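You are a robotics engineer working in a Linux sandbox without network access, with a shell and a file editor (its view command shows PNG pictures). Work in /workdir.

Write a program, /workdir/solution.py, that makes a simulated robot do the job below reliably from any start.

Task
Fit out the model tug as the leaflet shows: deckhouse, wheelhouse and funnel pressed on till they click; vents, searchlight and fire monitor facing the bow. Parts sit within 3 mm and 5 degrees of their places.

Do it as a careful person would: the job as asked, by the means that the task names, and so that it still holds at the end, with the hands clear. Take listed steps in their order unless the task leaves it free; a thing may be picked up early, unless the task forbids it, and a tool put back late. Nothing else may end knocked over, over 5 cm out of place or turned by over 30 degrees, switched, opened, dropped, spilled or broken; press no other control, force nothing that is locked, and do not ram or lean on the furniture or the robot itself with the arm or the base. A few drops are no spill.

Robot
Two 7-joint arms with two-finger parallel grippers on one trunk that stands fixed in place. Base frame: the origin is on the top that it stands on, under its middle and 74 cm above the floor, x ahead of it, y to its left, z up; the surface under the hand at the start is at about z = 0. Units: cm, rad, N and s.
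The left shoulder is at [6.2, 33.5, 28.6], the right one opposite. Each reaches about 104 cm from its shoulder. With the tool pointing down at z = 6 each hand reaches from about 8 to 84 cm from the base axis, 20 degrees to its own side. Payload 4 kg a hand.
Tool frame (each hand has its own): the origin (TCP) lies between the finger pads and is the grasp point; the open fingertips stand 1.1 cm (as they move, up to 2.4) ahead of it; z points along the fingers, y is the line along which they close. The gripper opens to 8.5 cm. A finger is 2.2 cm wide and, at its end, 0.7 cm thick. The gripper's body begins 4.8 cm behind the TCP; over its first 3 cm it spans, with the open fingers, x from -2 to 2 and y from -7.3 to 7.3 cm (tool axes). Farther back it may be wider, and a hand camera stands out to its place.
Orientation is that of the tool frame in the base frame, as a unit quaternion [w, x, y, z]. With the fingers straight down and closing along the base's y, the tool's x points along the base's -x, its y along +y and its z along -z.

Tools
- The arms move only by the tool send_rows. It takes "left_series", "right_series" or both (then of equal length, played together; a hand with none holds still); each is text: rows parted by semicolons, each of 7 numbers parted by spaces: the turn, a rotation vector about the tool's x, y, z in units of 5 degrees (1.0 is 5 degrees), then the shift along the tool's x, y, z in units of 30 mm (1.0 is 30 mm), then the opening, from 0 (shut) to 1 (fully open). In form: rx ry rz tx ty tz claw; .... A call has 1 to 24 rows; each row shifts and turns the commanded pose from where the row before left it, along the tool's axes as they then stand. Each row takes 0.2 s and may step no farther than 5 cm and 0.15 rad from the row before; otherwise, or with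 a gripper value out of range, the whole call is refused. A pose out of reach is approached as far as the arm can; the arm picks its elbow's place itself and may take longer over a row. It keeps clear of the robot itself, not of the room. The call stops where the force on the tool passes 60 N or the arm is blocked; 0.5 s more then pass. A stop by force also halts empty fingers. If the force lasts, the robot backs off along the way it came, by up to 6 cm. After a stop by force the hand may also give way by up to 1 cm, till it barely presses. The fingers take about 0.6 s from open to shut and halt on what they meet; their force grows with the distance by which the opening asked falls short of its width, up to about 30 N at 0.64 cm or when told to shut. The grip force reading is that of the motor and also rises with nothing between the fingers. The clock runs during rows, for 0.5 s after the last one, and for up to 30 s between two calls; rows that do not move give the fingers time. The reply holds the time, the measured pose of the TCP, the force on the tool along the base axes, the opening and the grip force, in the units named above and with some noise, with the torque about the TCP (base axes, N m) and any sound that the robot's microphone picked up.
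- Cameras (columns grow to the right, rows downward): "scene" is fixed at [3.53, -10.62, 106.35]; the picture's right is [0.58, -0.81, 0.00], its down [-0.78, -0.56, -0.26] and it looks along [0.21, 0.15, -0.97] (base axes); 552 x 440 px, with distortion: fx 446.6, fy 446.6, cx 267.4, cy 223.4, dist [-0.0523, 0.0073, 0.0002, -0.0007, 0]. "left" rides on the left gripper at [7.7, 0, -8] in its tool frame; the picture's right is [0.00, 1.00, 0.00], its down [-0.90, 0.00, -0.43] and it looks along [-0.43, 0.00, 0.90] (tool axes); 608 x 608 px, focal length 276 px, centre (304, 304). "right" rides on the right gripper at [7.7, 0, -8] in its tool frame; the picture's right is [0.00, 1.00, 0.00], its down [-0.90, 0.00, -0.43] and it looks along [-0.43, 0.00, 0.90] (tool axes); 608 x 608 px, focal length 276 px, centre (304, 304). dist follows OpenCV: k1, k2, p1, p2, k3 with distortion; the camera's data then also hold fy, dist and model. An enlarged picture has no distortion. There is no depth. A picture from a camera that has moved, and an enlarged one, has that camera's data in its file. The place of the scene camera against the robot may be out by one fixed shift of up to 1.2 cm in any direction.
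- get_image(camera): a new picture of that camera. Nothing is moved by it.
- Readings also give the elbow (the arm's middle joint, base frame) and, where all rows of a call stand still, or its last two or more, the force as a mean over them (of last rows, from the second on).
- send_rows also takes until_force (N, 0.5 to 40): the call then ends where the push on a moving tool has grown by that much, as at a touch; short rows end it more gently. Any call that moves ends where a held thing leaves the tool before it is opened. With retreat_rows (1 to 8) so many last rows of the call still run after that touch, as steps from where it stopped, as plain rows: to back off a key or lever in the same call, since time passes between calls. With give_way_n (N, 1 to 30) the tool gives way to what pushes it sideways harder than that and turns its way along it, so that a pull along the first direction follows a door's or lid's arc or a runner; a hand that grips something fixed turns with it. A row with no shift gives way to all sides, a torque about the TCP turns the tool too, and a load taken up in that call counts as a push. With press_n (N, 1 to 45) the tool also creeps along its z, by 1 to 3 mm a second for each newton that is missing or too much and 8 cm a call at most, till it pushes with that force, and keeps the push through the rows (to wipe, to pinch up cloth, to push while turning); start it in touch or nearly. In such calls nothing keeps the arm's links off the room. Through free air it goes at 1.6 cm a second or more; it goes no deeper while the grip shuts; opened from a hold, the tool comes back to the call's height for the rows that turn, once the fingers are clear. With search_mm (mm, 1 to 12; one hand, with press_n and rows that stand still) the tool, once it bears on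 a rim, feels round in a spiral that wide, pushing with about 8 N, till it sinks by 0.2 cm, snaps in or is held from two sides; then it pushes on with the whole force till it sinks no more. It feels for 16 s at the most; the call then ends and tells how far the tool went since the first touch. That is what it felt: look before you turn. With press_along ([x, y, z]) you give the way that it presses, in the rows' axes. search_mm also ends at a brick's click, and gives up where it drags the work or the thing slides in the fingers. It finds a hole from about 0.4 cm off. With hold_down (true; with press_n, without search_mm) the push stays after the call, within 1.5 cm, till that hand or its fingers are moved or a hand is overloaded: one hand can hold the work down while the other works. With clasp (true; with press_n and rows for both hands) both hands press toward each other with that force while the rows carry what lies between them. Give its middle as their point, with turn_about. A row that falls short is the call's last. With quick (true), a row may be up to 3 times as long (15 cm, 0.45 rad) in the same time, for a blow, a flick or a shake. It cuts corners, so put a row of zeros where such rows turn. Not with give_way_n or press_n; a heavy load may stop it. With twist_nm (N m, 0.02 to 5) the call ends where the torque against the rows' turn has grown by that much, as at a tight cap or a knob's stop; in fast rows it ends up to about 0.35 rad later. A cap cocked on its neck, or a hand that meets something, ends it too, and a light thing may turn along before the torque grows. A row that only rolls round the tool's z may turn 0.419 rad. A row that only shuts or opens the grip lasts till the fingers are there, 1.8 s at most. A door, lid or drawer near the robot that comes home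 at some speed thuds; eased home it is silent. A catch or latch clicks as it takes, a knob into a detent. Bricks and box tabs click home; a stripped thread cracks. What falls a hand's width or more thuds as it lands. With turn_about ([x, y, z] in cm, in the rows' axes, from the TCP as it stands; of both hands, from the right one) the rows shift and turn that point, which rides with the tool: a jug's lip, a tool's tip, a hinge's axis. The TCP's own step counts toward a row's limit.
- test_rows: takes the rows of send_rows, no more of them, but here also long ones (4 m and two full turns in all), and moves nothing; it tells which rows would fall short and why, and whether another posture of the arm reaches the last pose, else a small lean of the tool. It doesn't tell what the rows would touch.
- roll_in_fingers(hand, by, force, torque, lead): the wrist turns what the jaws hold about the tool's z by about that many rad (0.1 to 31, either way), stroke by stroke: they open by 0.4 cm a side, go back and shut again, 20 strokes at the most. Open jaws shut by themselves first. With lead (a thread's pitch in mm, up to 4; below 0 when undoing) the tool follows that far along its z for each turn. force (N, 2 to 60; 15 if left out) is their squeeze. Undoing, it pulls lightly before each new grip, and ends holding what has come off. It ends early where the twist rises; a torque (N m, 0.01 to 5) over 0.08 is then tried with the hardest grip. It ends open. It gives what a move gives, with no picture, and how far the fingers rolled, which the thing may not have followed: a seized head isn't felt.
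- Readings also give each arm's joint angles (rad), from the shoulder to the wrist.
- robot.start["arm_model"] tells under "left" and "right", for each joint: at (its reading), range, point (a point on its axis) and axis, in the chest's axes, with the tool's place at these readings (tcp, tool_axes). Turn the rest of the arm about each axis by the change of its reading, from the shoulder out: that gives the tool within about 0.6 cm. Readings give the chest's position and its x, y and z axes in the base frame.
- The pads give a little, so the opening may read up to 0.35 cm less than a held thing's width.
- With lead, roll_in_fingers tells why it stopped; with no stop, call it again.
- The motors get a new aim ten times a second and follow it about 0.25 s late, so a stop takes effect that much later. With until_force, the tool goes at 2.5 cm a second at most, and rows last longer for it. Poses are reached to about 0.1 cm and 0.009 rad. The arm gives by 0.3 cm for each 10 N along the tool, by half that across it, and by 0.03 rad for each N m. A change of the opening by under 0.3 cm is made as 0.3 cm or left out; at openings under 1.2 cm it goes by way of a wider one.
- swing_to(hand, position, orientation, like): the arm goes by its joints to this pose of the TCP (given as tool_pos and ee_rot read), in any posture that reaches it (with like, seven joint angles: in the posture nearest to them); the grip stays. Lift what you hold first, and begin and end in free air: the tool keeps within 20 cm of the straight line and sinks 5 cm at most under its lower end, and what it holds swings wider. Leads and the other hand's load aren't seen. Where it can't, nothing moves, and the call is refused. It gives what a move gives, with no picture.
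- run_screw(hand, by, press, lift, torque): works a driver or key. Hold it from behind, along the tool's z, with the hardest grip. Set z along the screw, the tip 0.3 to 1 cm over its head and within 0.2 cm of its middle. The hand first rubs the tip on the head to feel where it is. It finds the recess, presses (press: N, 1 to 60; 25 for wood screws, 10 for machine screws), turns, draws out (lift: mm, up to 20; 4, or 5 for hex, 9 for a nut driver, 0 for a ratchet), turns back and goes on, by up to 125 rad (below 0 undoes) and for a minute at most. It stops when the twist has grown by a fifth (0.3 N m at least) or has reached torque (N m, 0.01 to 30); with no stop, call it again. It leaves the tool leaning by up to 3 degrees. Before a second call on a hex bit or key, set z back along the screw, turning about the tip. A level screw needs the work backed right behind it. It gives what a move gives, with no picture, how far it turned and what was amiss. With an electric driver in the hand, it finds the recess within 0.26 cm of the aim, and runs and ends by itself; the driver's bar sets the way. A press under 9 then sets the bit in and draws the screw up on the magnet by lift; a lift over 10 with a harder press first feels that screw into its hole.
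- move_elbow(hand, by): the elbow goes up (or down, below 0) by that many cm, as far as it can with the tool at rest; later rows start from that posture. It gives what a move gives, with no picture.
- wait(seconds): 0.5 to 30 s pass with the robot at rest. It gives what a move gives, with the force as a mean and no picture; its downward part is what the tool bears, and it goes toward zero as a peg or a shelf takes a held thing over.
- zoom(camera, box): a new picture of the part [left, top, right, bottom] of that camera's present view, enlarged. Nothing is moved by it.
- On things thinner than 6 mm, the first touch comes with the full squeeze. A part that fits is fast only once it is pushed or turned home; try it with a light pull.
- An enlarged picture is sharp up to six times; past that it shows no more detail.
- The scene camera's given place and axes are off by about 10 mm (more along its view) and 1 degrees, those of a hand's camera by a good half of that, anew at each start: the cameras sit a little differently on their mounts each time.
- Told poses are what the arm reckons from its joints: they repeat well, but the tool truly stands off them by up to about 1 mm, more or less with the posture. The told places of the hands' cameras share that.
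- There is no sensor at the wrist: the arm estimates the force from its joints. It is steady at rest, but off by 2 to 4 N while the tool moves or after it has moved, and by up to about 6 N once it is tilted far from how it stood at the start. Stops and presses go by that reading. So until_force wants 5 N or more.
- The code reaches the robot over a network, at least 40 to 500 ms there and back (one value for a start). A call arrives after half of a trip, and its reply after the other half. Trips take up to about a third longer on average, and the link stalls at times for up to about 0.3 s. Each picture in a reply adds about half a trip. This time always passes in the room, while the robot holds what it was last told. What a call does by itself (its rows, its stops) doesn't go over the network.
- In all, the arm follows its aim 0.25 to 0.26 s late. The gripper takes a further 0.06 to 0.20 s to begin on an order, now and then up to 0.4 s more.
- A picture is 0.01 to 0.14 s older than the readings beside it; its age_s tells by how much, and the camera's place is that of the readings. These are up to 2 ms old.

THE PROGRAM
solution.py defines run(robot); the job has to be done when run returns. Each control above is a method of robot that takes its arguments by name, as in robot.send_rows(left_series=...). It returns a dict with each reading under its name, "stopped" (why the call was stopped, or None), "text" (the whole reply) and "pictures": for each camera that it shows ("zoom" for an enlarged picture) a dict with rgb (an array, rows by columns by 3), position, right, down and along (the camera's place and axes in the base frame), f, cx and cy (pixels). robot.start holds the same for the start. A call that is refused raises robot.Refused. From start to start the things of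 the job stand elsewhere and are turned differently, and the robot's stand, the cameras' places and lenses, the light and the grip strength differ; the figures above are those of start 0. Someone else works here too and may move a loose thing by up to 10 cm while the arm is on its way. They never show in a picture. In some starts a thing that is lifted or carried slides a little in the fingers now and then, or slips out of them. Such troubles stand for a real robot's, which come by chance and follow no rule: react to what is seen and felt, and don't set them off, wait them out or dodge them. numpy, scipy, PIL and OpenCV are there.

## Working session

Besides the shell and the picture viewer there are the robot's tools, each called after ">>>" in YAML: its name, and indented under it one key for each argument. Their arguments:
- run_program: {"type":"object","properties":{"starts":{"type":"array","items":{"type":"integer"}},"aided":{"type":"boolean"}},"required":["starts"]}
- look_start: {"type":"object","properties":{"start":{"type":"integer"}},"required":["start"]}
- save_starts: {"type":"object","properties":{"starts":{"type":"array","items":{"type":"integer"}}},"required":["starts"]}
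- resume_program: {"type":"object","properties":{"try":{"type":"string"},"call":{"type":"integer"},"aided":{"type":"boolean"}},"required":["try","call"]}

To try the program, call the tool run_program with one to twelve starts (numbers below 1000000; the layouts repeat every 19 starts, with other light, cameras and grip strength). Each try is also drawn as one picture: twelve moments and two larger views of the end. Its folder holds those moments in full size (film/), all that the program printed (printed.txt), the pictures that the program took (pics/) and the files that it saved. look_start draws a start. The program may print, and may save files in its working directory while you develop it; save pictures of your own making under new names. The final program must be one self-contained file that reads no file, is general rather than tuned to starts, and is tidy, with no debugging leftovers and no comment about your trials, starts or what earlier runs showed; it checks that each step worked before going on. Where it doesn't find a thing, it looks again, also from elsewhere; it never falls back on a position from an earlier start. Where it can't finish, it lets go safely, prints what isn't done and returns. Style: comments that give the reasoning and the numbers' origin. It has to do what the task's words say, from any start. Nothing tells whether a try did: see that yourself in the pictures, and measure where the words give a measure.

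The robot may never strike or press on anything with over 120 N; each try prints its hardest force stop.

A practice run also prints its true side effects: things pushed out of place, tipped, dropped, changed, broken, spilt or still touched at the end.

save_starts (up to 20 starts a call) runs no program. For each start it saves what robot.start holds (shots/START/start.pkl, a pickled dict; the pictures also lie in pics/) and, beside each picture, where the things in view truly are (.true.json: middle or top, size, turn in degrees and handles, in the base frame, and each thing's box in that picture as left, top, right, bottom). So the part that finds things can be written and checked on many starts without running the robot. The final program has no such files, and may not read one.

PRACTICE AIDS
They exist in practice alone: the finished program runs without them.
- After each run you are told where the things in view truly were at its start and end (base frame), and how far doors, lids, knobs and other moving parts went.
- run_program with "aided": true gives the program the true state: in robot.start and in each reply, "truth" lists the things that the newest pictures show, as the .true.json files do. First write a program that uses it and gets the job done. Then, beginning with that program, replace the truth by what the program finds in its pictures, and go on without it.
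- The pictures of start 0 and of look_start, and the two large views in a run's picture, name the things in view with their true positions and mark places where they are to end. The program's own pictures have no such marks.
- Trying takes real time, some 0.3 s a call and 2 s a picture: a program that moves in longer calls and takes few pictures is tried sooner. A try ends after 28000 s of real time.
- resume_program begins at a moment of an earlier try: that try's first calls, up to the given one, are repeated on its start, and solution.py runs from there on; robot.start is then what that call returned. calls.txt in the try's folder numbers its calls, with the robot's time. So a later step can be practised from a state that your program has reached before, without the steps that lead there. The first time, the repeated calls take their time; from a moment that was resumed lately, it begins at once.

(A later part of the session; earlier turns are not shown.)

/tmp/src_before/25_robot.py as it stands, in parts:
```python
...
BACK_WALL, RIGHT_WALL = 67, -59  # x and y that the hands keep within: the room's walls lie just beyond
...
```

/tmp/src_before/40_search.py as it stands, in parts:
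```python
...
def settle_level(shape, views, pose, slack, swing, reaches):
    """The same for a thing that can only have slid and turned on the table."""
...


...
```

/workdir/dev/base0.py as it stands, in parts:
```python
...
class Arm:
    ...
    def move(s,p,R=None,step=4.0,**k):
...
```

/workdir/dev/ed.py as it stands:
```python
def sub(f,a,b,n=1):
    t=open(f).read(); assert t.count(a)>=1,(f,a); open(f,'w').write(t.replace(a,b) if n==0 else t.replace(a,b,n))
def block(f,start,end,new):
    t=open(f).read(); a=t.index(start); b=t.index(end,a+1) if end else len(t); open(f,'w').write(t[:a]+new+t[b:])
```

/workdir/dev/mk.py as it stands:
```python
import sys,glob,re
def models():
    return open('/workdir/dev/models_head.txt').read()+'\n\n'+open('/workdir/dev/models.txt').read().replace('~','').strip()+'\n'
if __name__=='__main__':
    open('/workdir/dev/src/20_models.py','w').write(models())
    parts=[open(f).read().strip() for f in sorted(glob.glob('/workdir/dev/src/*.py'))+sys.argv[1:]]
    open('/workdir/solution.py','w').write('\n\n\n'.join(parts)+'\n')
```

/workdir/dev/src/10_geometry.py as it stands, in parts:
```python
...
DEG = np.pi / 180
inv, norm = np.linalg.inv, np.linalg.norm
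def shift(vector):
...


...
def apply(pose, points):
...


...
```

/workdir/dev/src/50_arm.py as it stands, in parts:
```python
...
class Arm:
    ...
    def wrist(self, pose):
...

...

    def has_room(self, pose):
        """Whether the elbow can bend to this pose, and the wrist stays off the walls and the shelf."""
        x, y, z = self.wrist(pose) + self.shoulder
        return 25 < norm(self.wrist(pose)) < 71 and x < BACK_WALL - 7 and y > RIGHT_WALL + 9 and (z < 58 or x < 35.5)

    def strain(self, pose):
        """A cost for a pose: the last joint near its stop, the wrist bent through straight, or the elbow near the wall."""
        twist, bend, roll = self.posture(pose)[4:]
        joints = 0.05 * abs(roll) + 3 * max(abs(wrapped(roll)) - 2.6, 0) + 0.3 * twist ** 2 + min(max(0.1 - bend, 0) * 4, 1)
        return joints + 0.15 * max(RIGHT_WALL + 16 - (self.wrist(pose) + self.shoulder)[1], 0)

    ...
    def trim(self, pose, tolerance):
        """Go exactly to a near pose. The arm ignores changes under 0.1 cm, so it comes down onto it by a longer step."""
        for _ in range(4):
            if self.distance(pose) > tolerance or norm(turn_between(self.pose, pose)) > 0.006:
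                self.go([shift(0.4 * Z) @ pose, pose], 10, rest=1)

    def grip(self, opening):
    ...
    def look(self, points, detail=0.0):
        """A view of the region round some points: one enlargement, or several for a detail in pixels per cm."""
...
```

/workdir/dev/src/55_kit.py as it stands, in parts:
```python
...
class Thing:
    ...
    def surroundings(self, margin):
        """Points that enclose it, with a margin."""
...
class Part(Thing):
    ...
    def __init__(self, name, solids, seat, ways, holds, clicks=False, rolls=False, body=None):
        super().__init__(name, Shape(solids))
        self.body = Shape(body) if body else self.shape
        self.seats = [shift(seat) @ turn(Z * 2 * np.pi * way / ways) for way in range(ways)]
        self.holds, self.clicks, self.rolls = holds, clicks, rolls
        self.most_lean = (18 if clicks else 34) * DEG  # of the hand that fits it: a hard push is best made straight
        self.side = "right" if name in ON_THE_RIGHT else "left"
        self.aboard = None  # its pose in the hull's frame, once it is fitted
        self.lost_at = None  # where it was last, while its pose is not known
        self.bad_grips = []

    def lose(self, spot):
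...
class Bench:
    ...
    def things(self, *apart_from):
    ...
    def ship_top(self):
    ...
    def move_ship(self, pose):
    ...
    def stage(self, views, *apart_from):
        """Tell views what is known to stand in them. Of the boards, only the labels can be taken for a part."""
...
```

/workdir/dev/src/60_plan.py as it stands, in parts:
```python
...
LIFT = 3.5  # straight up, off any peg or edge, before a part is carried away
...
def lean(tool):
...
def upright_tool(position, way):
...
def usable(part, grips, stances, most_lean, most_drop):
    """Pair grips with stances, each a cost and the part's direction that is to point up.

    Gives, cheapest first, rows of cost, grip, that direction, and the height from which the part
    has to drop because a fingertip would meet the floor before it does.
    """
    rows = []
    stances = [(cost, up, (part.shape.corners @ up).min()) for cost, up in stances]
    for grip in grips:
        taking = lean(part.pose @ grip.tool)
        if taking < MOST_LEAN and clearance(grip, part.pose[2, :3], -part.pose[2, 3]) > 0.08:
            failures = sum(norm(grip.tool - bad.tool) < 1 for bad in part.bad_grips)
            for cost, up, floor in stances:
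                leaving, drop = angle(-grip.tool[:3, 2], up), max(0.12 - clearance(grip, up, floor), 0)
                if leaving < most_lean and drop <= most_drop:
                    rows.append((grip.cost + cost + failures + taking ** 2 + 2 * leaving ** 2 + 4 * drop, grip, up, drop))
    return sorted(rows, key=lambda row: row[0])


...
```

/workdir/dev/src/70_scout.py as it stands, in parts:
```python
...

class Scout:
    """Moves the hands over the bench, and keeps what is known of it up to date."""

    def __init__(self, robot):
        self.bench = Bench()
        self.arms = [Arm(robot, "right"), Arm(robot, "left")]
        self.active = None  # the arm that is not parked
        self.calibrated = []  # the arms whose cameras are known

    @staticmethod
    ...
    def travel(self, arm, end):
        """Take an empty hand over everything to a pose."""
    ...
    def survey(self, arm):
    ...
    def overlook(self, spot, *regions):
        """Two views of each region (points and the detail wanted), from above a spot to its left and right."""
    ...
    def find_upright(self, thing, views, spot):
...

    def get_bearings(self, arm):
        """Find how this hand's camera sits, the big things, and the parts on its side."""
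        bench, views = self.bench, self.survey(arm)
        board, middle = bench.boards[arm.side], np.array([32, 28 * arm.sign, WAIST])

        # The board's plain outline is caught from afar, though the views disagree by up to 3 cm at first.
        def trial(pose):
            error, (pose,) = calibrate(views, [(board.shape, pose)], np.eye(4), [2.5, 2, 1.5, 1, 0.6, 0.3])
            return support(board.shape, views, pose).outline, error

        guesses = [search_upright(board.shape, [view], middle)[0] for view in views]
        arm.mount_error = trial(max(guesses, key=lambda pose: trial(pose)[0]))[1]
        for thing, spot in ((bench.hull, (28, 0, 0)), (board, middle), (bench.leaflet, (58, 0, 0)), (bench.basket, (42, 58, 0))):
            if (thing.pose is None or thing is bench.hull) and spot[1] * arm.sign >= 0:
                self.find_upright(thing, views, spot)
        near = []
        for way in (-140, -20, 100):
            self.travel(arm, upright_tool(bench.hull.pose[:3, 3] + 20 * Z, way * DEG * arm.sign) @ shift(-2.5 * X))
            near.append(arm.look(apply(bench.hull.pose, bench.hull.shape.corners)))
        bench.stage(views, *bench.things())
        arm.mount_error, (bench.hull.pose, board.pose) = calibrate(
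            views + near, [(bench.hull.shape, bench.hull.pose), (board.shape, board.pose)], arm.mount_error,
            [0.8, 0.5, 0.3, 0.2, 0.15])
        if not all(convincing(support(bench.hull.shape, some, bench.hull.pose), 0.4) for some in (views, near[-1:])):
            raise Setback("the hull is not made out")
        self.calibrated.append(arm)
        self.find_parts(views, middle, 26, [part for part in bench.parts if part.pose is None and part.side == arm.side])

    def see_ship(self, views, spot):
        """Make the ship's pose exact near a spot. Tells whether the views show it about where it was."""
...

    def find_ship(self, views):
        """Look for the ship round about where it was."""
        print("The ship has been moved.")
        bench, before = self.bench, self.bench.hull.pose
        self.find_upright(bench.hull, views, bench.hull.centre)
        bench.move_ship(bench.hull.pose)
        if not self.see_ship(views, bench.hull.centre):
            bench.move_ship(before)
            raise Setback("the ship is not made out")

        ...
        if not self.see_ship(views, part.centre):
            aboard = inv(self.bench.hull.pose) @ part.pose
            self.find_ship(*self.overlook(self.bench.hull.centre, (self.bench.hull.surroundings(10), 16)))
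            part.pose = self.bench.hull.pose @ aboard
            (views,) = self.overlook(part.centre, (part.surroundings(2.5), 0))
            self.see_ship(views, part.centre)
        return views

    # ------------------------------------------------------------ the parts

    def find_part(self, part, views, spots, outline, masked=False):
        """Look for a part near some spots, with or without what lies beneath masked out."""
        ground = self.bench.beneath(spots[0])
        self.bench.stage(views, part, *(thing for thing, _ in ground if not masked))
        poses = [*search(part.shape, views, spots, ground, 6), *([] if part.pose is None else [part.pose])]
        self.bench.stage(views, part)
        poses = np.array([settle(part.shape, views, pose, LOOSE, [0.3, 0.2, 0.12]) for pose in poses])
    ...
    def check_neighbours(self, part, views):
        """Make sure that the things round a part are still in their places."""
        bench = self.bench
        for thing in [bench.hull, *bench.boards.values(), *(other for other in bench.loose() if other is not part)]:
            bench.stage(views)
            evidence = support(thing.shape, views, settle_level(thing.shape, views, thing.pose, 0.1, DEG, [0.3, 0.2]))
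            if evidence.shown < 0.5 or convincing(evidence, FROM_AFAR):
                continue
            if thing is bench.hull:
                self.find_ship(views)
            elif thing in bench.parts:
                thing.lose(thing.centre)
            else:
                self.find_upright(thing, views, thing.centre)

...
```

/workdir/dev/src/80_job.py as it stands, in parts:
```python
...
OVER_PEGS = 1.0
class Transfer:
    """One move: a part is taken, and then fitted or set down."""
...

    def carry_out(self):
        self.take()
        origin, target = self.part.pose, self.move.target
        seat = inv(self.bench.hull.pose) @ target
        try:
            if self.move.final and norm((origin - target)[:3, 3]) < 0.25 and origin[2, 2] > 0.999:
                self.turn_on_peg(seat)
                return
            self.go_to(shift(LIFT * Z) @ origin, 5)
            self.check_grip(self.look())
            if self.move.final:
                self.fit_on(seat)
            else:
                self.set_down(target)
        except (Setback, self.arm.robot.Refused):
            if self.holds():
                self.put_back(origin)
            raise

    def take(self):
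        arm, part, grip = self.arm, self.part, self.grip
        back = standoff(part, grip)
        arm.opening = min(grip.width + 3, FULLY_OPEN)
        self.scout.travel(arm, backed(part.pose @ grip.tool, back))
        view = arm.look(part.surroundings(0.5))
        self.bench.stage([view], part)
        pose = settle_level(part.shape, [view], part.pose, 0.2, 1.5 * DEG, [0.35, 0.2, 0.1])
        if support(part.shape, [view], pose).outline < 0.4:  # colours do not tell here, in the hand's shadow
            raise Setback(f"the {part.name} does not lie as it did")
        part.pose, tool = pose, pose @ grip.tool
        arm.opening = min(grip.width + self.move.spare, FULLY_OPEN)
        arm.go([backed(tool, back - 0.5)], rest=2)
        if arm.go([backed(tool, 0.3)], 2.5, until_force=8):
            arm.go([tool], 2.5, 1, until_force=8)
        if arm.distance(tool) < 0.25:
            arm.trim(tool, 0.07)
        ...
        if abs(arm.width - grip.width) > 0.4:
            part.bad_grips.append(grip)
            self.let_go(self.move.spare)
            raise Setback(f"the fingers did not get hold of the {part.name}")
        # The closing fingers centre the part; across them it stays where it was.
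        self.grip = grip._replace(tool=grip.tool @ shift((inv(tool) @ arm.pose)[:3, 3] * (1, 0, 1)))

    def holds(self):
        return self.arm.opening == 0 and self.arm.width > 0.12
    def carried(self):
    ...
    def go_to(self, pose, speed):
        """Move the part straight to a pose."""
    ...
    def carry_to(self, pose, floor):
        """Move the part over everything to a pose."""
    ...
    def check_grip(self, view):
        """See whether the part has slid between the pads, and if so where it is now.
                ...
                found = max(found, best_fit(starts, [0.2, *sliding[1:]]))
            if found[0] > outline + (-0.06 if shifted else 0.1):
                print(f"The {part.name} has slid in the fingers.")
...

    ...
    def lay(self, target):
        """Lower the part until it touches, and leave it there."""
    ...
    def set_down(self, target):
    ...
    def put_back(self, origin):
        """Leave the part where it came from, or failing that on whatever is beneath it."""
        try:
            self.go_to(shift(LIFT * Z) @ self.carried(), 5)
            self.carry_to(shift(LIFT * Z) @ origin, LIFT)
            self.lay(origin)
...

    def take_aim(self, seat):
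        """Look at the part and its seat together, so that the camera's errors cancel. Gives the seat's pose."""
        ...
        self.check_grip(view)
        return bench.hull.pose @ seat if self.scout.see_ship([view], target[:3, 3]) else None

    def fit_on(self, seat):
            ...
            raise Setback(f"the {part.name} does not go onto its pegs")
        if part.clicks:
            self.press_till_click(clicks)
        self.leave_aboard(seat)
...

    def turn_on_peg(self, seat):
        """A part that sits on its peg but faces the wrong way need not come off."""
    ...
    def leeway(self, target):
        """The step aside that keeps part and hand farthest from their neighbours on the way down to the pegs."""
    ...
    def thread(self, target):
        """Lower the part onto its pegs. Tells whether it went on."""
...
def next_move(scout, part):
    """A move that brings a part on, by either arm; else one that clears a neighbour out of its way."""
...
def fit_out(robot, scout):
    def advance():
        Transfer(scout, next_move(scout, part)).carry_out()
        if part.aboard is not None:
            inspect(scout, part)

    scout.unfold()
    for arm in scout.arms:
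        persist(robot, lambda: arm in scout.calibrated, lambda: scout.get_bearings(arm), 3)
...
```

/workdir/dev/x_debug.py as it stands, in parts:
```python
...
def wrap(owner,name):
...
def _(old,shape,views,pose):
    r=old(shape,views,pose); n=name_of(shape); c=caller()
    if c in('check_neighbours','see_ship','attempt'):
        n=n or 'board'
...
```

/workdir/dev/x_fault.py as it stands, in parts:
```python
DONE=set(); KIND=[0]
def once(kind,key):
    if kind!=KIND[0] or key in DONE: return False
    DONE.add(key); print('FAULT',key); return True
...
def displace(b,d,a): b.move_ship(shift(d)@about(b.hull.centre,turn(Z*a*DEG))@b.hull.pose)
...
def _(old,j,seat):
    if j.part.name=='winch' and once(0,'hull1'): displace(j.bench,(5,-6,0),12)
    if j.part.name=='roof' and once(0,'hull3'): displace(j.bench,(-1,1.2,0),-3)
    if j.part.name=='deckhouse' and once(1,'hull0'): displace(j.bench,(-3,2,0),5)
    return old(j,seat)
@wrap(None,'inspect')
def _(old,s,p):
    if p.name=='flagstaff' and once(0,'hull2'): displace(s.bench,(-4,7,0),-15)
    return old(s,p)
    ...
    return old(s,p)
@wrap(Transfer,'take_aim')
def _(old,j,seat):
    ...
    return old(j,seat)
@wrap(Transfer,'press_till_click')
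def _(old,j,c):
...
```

```bash
cd /workdir/dev; sed -i "s/if c in('check_neighbours','see_ship','attempt'):/if c=='best_fit': c='attempt'\n    if c in('check_neighbours','see_ship','attempt'):/" x_debug.py; for r in 236 237 241; do ./lg 018_start$r | grep -v best_fit | grep -A9 "FAULT hull[03]" | cut -c1-130; done;  ./lg 018_start232 | grep -v best_fit | grep -A12 "FAULT hull2" | cut -c1-130; sed -n '/^def search_upright/,/^def /p;/^def settle_level/,/^def /p;/^def support/,/^def likeliest/p' src/40_search.py
```

```text
!! FAULT hull0
 grip v20 [0 0 0.] [0 0 0.] w=4.8 t0 y-174 TRUE d=[0 -0.1 0] t1 y-174
 ship False 3 4 [0 0.] 0.0
!! The ship has been moved.
 ship False 0 12 [0 0.] 0.0
 go lay #173 t=296 until_force=5 p=[46.06 30.54 3.72] F=[1. -1. 2.] w=4.8 row 21 touch
 go grip #174 t=298 p=[46.06 30.53 3.72] F=[1. -1. 2.] w=6.4 
!! Setback: the ship is not made out.
 others boar81/98 port64/85 star62/70
 found deckhouse v[22, 24] 44:91/95/100 low 0.10 c=[45.94 30.53 2.52] t8 y17 TRUE d=[0.1 0 0] t8 y17
!! FAULT hull0
 grip v20 [0 0 0] [0 0 0.] w=4.79 t0 y150 TRUE d=[0 0 0] t0 y150
 ship False 32 31 [0 0] 0.0
!! The ship has been moved.
 ship True 42 41 [-0.01 0] -0.0
 grip v22 [0 0 0] [0 0 0.] w=4.79 t0 y-35 TRUE d=[0 0 -0.1] t1 y-35
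 ship True 56 57 [-0.04 0.01] -0.0
 grip v23 [0 0 0.] [0 0 0.] w=4.79 t0 y-35 TRUE d=[-0.1 0 0] t1 y-35
 ship False 37 39 [0 0.] 0.0
 grip v24 [0 0 0] [0 0 0.] w=4.79 t0 y-35 TRUE d=[0 0 0] t0 y-35
!! FAULT hull3
 grip v116 [0 0 0] [0 0 0.] w=4.39 t0 y154 TRUE d=[0 0 0.] t0 y155
 ship False 15 12 0 0 0 0 12 0 23 [0 0.] 0.0
!! The ship has been moved.
 ship False 13 0 9 0 0 0 0 0 0 [0 0] 0.0
 go lay #768 t=983 until_force=5 p=[39.27 -28.11 3.26] F=[1. 1. 2.] w=4.39 row 21 touch
 go grip #769 t=985 p=[39.28 -28.11 3.26] F=[1. 1. 2.] w=6.05 
!! Setback: the ship is not made out.
 others boar70/99 fire57/76 sear61/58
 found roof v[118, 120] 15:92/99/100 low 0.91 c=[39.25 -28.1 1.83] t0 y2 TRUE d=[0 0 0] t0 y2
!! FAULT hull2
 ship False 3 7 0 1 2 3 3 7 0 [0 0.] 0.0
!! The ship has been moved.
 ship True 71 75 52 70 88 69 72 75 52 [0 0] 0.0
 ship True 71 0 0 53 77 77 72 0 0 [-0.04 0.01] 0.0
 inspect flagstaff v[77, 78] 7:92/90/100 c=[35.99 16.38 9.] t0 y-122 TRUE d=[-0.1 0 -0.1] t0 y-122
 SEATED flagstaff [0.04 0.01 0.06] [-0.1 -0.3 -3.1]
!! The flagstaff does not sit right.
 others hull63/74 boar83/95 port62/87 star36/75 funn76/84
 found flagstaff v[79, 81] 7:91/90/100 low 6.26 c=[36.01 16.39 9.] t0 y-122 TRUE d=[-0.1 0 -0.1] t0 y-122
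PLAN flagstaff left 7s at 1122s #493 final=True w=1.08 y=[0 -1. 0] tip=[-0.04 0 0.85] lean 8->8 spare 1.5 take=[35.49 15.57 9.43] 
 take flagstaff v[83] 6:91/73/100 c=[35.99 16.46 8.94] t0 y-121 TRUE d=[-0.1 -0.1 0] t0 y-122
 go grip #504 t=609 p=[35.45 15.61 9.43] F=[0 0 2.] w=1.08 
def search_upright(shape, views, spot):
    """The likeliest pose, each way round, of a big thing that stands on the table within 15 cm of a spot."""
    level = [shape.corners[:, 2].min()]
    coarse, coarse_scores = slide(shape, views, resting(shape, headings(120), spot, level), 0.9, 17)
    alike = coarse[:, :3, 0] @ coarse[coarse_scores.argmax(), :3, 0]
    found = []
    for chosen in (alike > -0.9, alike <= -0.9):
        poses, scores = coarse[chosen], coarse_scores[chosen]
        for cell, swing, kept in ((0.55, 1.5 * DEG, 16), (0.35, 0.8 * DEG, 6)):
            turns = Rotation.from_rotvec(np.outer(swing * np.arange(-2, 3), Z)).as_matrix()
            poses = np.vstack([resting(shape, turns @ pose[:3, :3], apply(pose, shape.centre), level)
                               for pose in distinct(shape, poses, scores, 5 * cell, kept)])
            poses, scores = slide(shape, views, poses, cell, 5)
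        found.append(poses[scores.argmax()])
    return found


def support(shape, views, pose):
def support(shape, views, pose):
    """How well views bear out a pose: a score, the shares of outline and colours found, and the share in sight.

    Any straight edge suits one side of a part, so the outline's best side in each view is left out.
    """
    lengths, areas, in_sight = np.full(2, 1e-9), np.full(2, 1e-9), 0
    for view in views:
        match = EdgeMatch(shape, view, inv(view.camera) @ pose, 0.15)
        in_sight += match.share / len(views)
        if match.length:
            found = np.minimum(match.pull(np.zeros(len(match.points)), max(0.05 * match.scale, 1.3))[1], 1)
            outward = match.normals * np.sign(((match.origins - match.origins.mean(0)) * match.normals).sum(1, keepdims=True))
            sides = outward @ outward.T > np.cos(25 * DEG)
            rest = ~sides[(sides @ found).argmax()]
            lengths += match.length * np.array([(found * rest).mean(), rest.mean()])
        points, colours, area = shape.face(apply(inv(pose), view.camera[:3, 3]), 300)
        shown = view.shows(apply(pose, points), shape)
        if shown.any():
            agreement = view.has_colour(view.project(apply(pose, points[shown]))[None], colours[shown])
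            areas += area * shown.mean() * np.array([agreement.mean(), 1])
    score = (lengths @ [1, -0.2] + areas @ [1, -0.95] * 2) / len(views)
    return Evidence(score, lengths[0] / (lengths[1] + 1e-3), areas[0] / (areas[1] + 1e-3), in_sight)


def convincing(evidence, outline=0.45):
    """From near by, a thing in its true pose shows over half of its outline and colours; a chance match a third."""
    return evidence.outline > outline and evidence.colours > 0.35


def likeliest(shape, views, poses):
def settle_level(shape, views, pose, slack, swing, reaches):
    """The same for a thing that can only have slid and turned on the table."""
    return settle(shape, views, pose, [slack, slack, 1e-3, 1e-4, 1e-4, swing], reaches, np.eye(4))


def calibrate(views, things, guess, reaches):
```

```bash
cd /workdir/dev; ./lg 018_start232 | grep -v "best_fit\|others" | sed -n '/PLAN flagstaff/,/PLAN port/p' | cut -c1-140; ./lg 018_start236 | grep -v "best_fit\|others" | grep " grip v\|PLAN\|slipped" | cut -c1-140 | head -24
```

```text
PLAN flagstaff left 4s at 1025s #427 final=True w=1.08 y=[0 -1. 0] tip=[-0.12 0 0.88] lean 24->24 spare 1.5 take=[23.65 24.5 3.97] leave=[35
 take flagstaff v[69] 6:91/79/100 c=[23.62 26.02 3.64] t0 y-90 TRUE d=[0 0.1 0] t0 y-90
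 go grip #435 t=536 p=[23.66 24.44 3.96] F=[1. 1. 1.] w=1.08 
!! The flagstaff has slid in the fingers.
 grip v70 [-0.04 0.03 -0.07] [-1.1 0.6 -2.4] w=1.08 t1 y-87 TRUE d=[0 0 -0.1] t1 y-90
 grip v71 [0.01 0 0] [0 0 0.] w=1.08 t0 y-119 TRUE d=[0 0 -0.1] t1 y-122
 ship True 60 0 0 67 87 60 0 0 65 [0.01 0.04] -0.0
 grip v72 [0.01 0 0] [0 0 0.] w=1.08 t0 y-119 TRUE d=[0.1 0 -0.1] t1 y-122
 ship True 56 0 0 82 86 54 0 0 80 [-0.01 0.] -0.0
 go thread #446 t=551 until_force=6 p=[35.09 15.01 9.26] F=[1. 1. 3.] w=1.08 row 10 touch
 go press_down #447 t=552 press_n=10 p=[35.09 15.01 9.26] F=[0 1. 11.] w=1.08 
 thread True [-0.06 -0.06 0.1]
 go grip #448 t=554 p=[35.09 15.01 9.25] F=[1. 1. 3.] w=1.72 
!! FAULT hull2
 ship False 3 7 0 1 2 3 3 7 0 [0 0.] 0.0
!! The ship has been moved.
 ship True 71 75 52 70 88 69 72 75 52 [0 0] 0.0
 ship True 71 0 0 53 77 77 72 0 0 [-0.04 0.01] 0.0
 inspect flagstaff v[77, 78] 7:92/90/100 c=[35.99 16.38 9.] t0 y-122 TRUE d=[-0.1 0 -0.1] t0 y-122
 SEATED flagstaff [0.04 0.01 0.06] [-0.1 -0.3 -3.1]
!! The flagstaff does not sit right.
 found flagstaff v[79, 81] 7:91/90/100 low 6.26 c=[36.01 16.39 9.] t0 y-122 TRUE d=[-0.1 0 -0.1] t0 y-122
PLAN flagstaff left 7s at 1122s #493 final=True w=1.08 y=[0 -1. 0] tip=[-0.04 0 0.85] lean 8->8 spare 1.5 take=[35.49 15.57 9.43] leave=[35.
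 take flagstaff v[83] 6:91/73/100 c=[35.99 16.46 8.94] t0 y-121 TRUE d=[-0.1 -0.1 0] t0 y-122
 go grip #504 t=609 p=[35.45 15.61 9.43] F=[0 0 2.] w=1.08 
 go grip #506 t=611 p=[35.48 15.63 9.42] F=[-1. 1. 2.] w=1.65 
 ship True 71 0 0 43 72 60 66 0 0 [-0.01 0.] 0.0
 inspect flagstaff v[84, 85] 6:93/90/100 c=[35.91 16.41 9.02] t0 y-115 TRUE d=[0 0.1 -0.1] t0 y-115
 SEATED flagstaff [-0.03 0.04 0.08] [-0.2 -0.3 3.9]
!! The flagstaff does not sit right.
 found flagstaff v[86, 88] 7:93/90/100 low 6.23 c=[35.91 16.43 8.98] t0 y-115 TRUE d=[0 0.1 -0.1] t0 y-115
PLAN flagstaff left 8s at 1179s #533 final=True w=1.08 y=[0 -1. 0] tip=[-0.04 0 0.85] lean 8->8 spare 1.5 take=[35.5 15.55 9.43] leave=[35.4
 take flagstaff v[90] 6:93/74/100 c=[35.92 16.46 8.94] t0 y-114 TRUE d=[0 0 0] t0 y-115
 go grip #543 t=648 p=[35.54 15.56 9.46] F=[0 2. 2.] w=1.08 
 go grip #545 t=651 p=[35.52 15.56 9.46] F=[1. 1. 2.] w=1.65 
 ship True 65 0 0 71 84 82 65 0 0 [0.03 -0.03] -0.0
 inspect flagstaff v[91, 92] 7:93/90/100 c=[36.01 16.35 8.98] t0 y-122 TRUE d=[0 0.1 -0.1] t0 y-122
 SEATED flagstaff [0.04 0 0.04] [-0.2 -0.4 -3.1]
!! The flagstaff does not sit right.
 found flagstaff v[93, 95] 7:90/90/100 low 6.25 c=[36.01 16.36 8.99] t0 y-122 TRUE d=[0 0 -0.1] t0 y-122
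PLAN flagstaff left 7s at 1259s #572 final=True w=1.08 y=[0 -1. 0] tip=[-0.04 0 0.85] lean 8->8 spare 1.5 take=[35.49 15.54 9.43] leave=[35.
 take flagstaff v[97] 6:91/72/100 c=[36.02 16.4 8.94] t0 y-121 TRUE d=[0 0 0] t0 y-122
 go grip #582 t=688 p=[35.53 15.55 9.47] F=[0 1. 2.] w=1.08 
 go grip #584 t=690 p=[35.53 15.53 9.43] F=[1. 0 1.] w=1.65 
 ship True 70 0 0 58 79 86 71 0 0 [0 0.01] 0.0
 inspect flagstaff v[98, 99] 7:93/91/100 c=[36. 16.35 9.] t0 y-119 TRUE d=[-0.1 0 -0.1] t0 y-119
 SEATED flagstaff [0.03 0 0.05] [-0.2 -0.3 -0.1]
 found port vent v[100, 102] 6:93/92/100 low 0.88 c=[32.2 22.36 2.47] t0 y9 TRUE d=[-0.1 0 0.] t0 y9
PLAN port vent left 2s at 1309s #612 final=True w=1.31 y=[1. 0 0.] tip=[0.06 0 1.4] lean 0->0 spare 1.5 take=[32.21 22.36 4.7] leave=[32.32 
PLAN deckhouse left 3s at 567s #139 final=True w=4.80 y=[0 -1. 0.] tip=[0 0 0.8] lean 8->0 spare 1.5 take=[46.11 30.46 3.73] leave=[28.5 2.0
 grip v19 [0.01 0.02 -0.11] [0 -0.7 0.] w=4.8 t9 y17 TRUE d=[0 0 0.] t8 y17
 grip v20 [0 0 0.] [0 0 0.] w=4.8 t0 y-174 TRUE d=[0 -0.1 0] t1 y-174
PLAN deckhouse left 3s at 690s #193 final=True w=4.80 y=[0 -1. 0.] tip=[0 0 0.8] lean 8->0 spare 1.5 take=[46.11 30.56 3.75] leave=[25.5 4.0
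 grip v27 [0.01 0.01 -0.09] [0 -0.3 0.] w=4.8 t8 y17 TRUE d=[0 0 0.] t8 y17
 grip v28 [0 -0.01 0.38] [0 0.1 0.] w=4.8 t0 y-174 TRUE d=[0 -0.1 0] t1 y-174
PLAN deckhouse left 3s at 797s #247 final=True w=4.80 y=[0 -1. 0.] tip=[0 0 0.8] lean 8->0 spare 1.5 take=[46.11 30.59 3.73] leave=[25.5 4.0
 grip v35 [-0.01 0 -0.13] [0 -0.3 0] w=4.8 t8 y16 TRUE d=[0 0 -0.1] t8 y16
 grip v36 [0 0 0] [0 0 0] w=4.8 t0 y-174 TRUE d=[0 0 0] t1 y-174
PLAN deckhouse left 2s at 892s #304 final=True w=4.80 y=[0 -1. 0.] tip=[0 0 0.8] lean 7->0 spare 1.5 take=[46.36 30.76 3.69] leave=[25.5 4.0
 grip v43 [0 0.01 -0.12] [0 -0.6 0] w=4.8 t8 y15 TRUE d=[0.1 -0.1 -0.1] t7 y15
!! Setback: the deckhouse slipped out of the fingers.
PLAN deckhouse left 2s at 945s #349 final=True w=4.80 y=[0 -1. 0.] tip=[0 0 0.8] lean 6->0 spare 1.5 take=[47.64 30.89 3.57] leave=[25.5 4.0
 grip v51 [0 0 -0.11] [0 -0.5 0] w=4.8 t7 y14 TRUE d=[0.1 0 0] t6 y14
 grip v52 [0 0 0.] [0 0 0] w=4.8 t0 y-174 TRUE d=[-0.1 0 0] t1 y-174
PLAN deckhouse left 2s at 1027s #402 final=True w=4.80 y=[0 -1. 0.] tip=[0 0 0.8] lean 6->0 spare 1.5 take=[47.67 30.97 3.56] leave=[25.5 4.
 grip v59 [0 0.01 -0.13] [0 -0.6 0.] w=4.8 t7 y14 TRUE d=[0 0 -0.1] t6 y14
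 grip v60 [0 0 0] [0 0 0.] w=4.8 t0 y-174 TRUE d=[0 -0.1 0] t1 y-175
PLAN deckhouse left 2s at 1116s #457 final=True w=4.80 y=[0 -1. 0.] tip=[0 0 0.8] lean 7->0 spare 1.5 take=[47.6 30.91 3.61] leave=[25.5 4.0
 grip v67 [0 -0.02 -0.07] [0 -0.5 0] w=4.8 t7 y15 TRUE d=[0 -0.1 -0.1] t7 y15
 grip v68 [0.01 0.01 0.35] [0 -0.3 0.] w=4.8 t0 y-174 TRUE d=[0 -0.1 -0.1] t0 y-174
PLAN deckhouse left 4s at 1226s #510 final=True w=4.80 y=[0 -1. 0.] tip=[0 0 0.8] lean 6->0 spare 1.5 take=[47.67 30.89 3.59] leave=[25.5 4.
 grip v75 [0 0.01 -0.1] [0 -0.4 0.] w=4.8 t7 y14 TRUE d=[0 0 -0.1] t7 y14
 grip v76 [0 0.01 0] [0 0 0.] w=4.8 t0 y-174 TRUE d=[0 -0.1 -0.1] t1 y-174
```

```bash
cd /workdir/dev; cat > /tmp/e.py <<'E'
from ed import *
f='src/80_job.py'
sub(f,"(-0.06 if shifted else 0.1)","(-0.06 if shifted and found[1][2] > 0.1 else 0.1)")
block(f,"    def carry_out(self):","    def take(self):",'''    def carry_out(self):
        origin, target = self.part.pose, self.move.target
        seat = inv(self.bench.hull.pose) @ target
        try:
            origin = self.take()
            if self.move.final and norm((origin - target)[:3, 3]) < 0.25 and origin[2, 2] > 0.999:
                self.turn_on_peg(seat)
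                return
            self.go_to(shift(LIFT * Z) @ origin, 5)
            self.check_grip(self.look())
            if self.move.final:
                self.fit_on(seat)
            else:
                self.set_down(target)
        except (Setback, self.arm.robot.Refused):
            self.part.failures.append(origin @ self.move.grip.tool)
            if self.holds():
                self.put_back(origin)
            raise

''')
sub(f,'''    def take(self):
''','''    def take(self):
        """Close the fingers on the part, after a last look. Gives the pose in which it lay."""
''')
sub(f,'''            part.bad_grips.append(grip)
''','')
sub(f,'''[:3, 3] * (1, 0, 1)))
''','''[:3, 3] * (1, 0, 1)))
        return pose
''')
sub(f,'''        return bench.hull.pose @ seat if self.scout.see_ship([view], target[:3, 3]) else None
''','''        if not self.scout.see_ship([view], target[:3, 3]):
            raise ShipMoved("the ship is not where it was")
        return bench.hull.pose @ seat
''')
block(f,"        for _ in range(4):\n            self.carry_to(hover","        if part.clicks:\n",'''        for _ in range(2):
            self.carry_to(hover @ bench.hull.pose @ seat, floor)
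            target = self.take_aim(seat)
            self.go_to(shift(self.leeway(target) + (OVER_PEGS + 0.3) * Z) @ target, 4)
            target = self.take_aim(seat)
            if self.thread(target):
                break
            self.go_to(shift((floor - self.carried()[2, 3]) * Z) @ self.carried(), 4)
        else:
            raise ShipMoved(f"the {part.name} does not find its pegs")
''')
sub(f,'''            self.go_to(shift(LIFT * Z) @ self.carried(), 5)
''','''            rise = max(self.bench.ship_top() + 1 - self.carried()[2, 3], 0)
            self.go_to(shift(rise * Z) @ self.carried(), 5)
''')
sub(f,'''        Transfer(scout, next_move(scout, part)).carry_out()
''','''        try:
            Transfer(scout, next_move(scout, part)).carry_out()
        except ShipMoved:
            scout.find_ship()
            raise
''')
f='src/70_scout.py'
sub(f,'''class Scout:
''','''class ShipMoved(Setback):
    """A step did not work, and the ship may not be where it is thought to be."""


class Scout:
''')
block(f,"        near = []\n","        bench.stage(views, *bench.things())",'''        near = self.circle_ship(arm)
''')
sub(f,'''    def get_bearings(self, arm):''','''    def circle_ship(self, arm):
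        """Three near views of the whole hull."""
        hull, views = self.bench.hull, []
        over = hull.pose[:3, 3] + max(20, self.bench.ship_top() + 4) * Z
        for way in (-140, -20, 100):
            self.travel(arm, upright_tool(over, way * DEG * arm.sign) @ shift(-2.5 * X))
            views.append(arm.look(apply(hull.pose, hull.shape.corners)))
        return views

    def get_bearings(self, arm):''')
block(f,"    def find_ship(self, views):","    # ------------------------------------------------------------ the parts",'''    def find_ship(self):
        """Find the ship anew. Only views of all of it from several sides tell bow from stern."""
        bench, hull, views = self.bench, self.bench.hull, self.survey(self.active)
        self.find_upright(hull, views, hull.centre)
        bench.move_ship(hull.pose)
        views += self.circle_ship(self.active)
        bench.stage(views)
        bench.move_ship(settle_level(hull.shape, views, hull.pose, 0.3, DEG, [0.5, 0.3, 0.2, 0.15]))

    def visit_ship(self, part):
        """Two views of a fitted part, with the ship's pose made sure."""
        (views,) = self.overlook(part.centre, (part.surroundings(2.5), 0))
        if not self.see_ship(views, part.centre):
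            self.find_ship()
            (views,) = self.overlook(part.centre, (part.surroundings(2.5), 0))
            self.see_ship(views, part.centre)
        return views

''')
sub(f,"self.find_ship(views)","self.find_ship()")
f='src/55_kit.py'
sub(f,"        self.bad_grips = []\n","        self.failures = []  # the poses in which the tool took it, in moves that went wrong\n")
f='src/60_plan.py'
sub(f,'''        taking = lean(part.pose @ grip.tool)
''','''        taking = lean(tool := part.pose @ grip.tool)
''')
sub(f,'''            failures = sum(norm(grip.tool - bad.tool) < 1 for bad in part.bad_grips)
''','''            # Grips within some 30 degrees and 5 cm of one that failed come later.
            failures = sum(np.exp(-norm((tool - failed) * (1.4, 1.4, 1.4, 0.2)) ** 2) for failed in part.failures)
''')
f='src/50_arm.py'
block(f,"    def has_room(self, pose):","    def strain(",'''    def has_room(self, pose):
        """Whether the elbow can bend to this pose, and the wrist stays off the arm's foot, the walls and the shelf."""
        reach = self.wrist(pose)
        x, y, z = reach + self.shoulder
        return (25 < norm(reach) < 71 and norm(reach[:2]) > 24.5 - 0.55 * reach[2]
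                and x < BACK_WALL - 7 and y > RIGHT_WALL + 9 and (z < 58 or x < 35.5))

''')
E
PYTHONPATH=. python3 /tmp/e.py; grep -n "bad_grips" -r src *.py; sed -n '/def thread/,/def press_till/p' src/80_job.py >/dev/null; export OMP_NUM_THREADS=1; (timeout 560 python3 p1.py 0 1 2 3 4 5 7 8 > /tmp/p_a.txt 2>&1 &  timeout 560 python3 p1.py 10 11 12 14 15 17 18 > /tmp/p_b.txt 2>&1; wait); cat /tmp/p_a.txt /tmp/p_b.txt | sed -E 's/[a-z ]{4,5}\([xy]~?(8,8|16,16|24,24)?\) //g'
```

```text
0: windl<115>(y24,24)<115>(y48,47)<20>(y0,20)(x) winch<104>(y0,0 13s)<104>(y48,56)(y) lifeb<25>(x25,0 19s) port (y24,24)(x) starb(y24,24)(x) fire (y32,32)  59s
1: lifeb(x8,8 11s) funne<92>(x~8,8)<92>(x41,52)(x~)  28s
2: deckh<9>(y9,0) windl<24>(x18,39)(x) lifeb(x8,8 9s) port <90>(x~48,42)(x) starb(y~18,18 40s)(x) roof<21>(x13,8)  61s
3: windl<29>(x24,8) lifeb(x0,0 9s) port <90>(z24,24T)<90>(x49,42)(x) roof<19>(y7,16)  20s
4: winch(y16,16t)(y) starb(y32,32)(x) funne<92>(x~24,24)<92>(x~40,52)(x~)  26s
5: winch(y)(y) lifeb(x0,0 18s) starb<86>(y8,8)<86>(y56,30)(x) funne<90>(z)<90>(y~48,42)(x~) roof<18>(x18,0) mast<93>(y5,5)<93>(y40,53)(x)  43s
7: searc<89>(x2,2)<89>(x48,41)(x) 11s
8: deckh<8>(y8,0) winch<23>(x16,39)(y) lifeb(y32,32) port <82>(x~48,34)(x) roof<16>(y16,0) fire <91>(x~8,8)<91>(x~48,43 d0.5)(y)  15s
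10: winch(y48,48 11s)(y) flags(x16,16)(y8,8) wheel<22>(y22,0) 24s
11: winch<24>(y~30,48 43s)(y) lifeb(x0,0 16s) roof<19>(y19,0) fire (y32,32)  70s
12: winch(y8,8)(y) lifeb<81>(y0,53 d0.7)<28>(y12,16)  18s
14: windl<24>(x18,16) lifeb(x0,0 13s) port <58>(x~24,24 21s)<58>(x50,8)  43s
15: winch(x)(y) lifeb<80>(y48,32) fire (y)(y)  14s
17: windl<28>(x23,24) lifeb(y24,24t) fire (y32,32) searc(y16,16)(x) 10s
18: deckh<7>(y7,0) winch<18>(x42,52)(y) lifeb<80>(y24,24)<80>(y32,38)<10>(x10,0 9s) port <90>(x11,11)<90>(x49,42)(x) funne<89>(x32,57t d0.5)(y~) wheel<21>(y29,16)mast<93>(z32,32)<93>(y56,37)(x)  39s
```

```bash
cd /workdir/dev; cat > /tmp/e.py <<'E'
from ed import *
sub('src/80_job.py','''            rise = max(self.bench.ship_top() + 1 - self.carried()[2, 3], 0)
            self.go_to(shift(rise * Z) @ self.carried(), 5)
''','''            self.go_to(shift(LIFT * Z) @ self.carried(), 5)
''')
f='x_fault.py'
sub(f,"if kind!=KIND[0] or key in DONE","if kind not in(2,KIND[0]) or key in DONE")
sub(f,"%3;","%2;")
sub(f,"once(0,'hull3')","once(2,'hull3')")
sub(f,"if p.name=='flagstaff' and","if p.name=='mast' and")
block(f,"@wrap(Transfer,'take_aim')","@wrap(Transfer,'press_till_click')","")
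sub(f,"    return old(j,seat)\n","    if j.part.name=='port vent' and once(1,'along'): displace(j.bench,j.bench.hull.pose[:3,0]*1.2,0)\n    return old(j,seat)\n")
E
PYTHONPATH=. python3 /tmp/e.py; python3 mk.py x_debug.py x_fault.py; for s in 246 255 260 256 228 233 240; do echo -n "$s:$((s%19)) "; done
```

```text
246:18 255:8 260:13 256:9 228:0 233:5 240:12 
```

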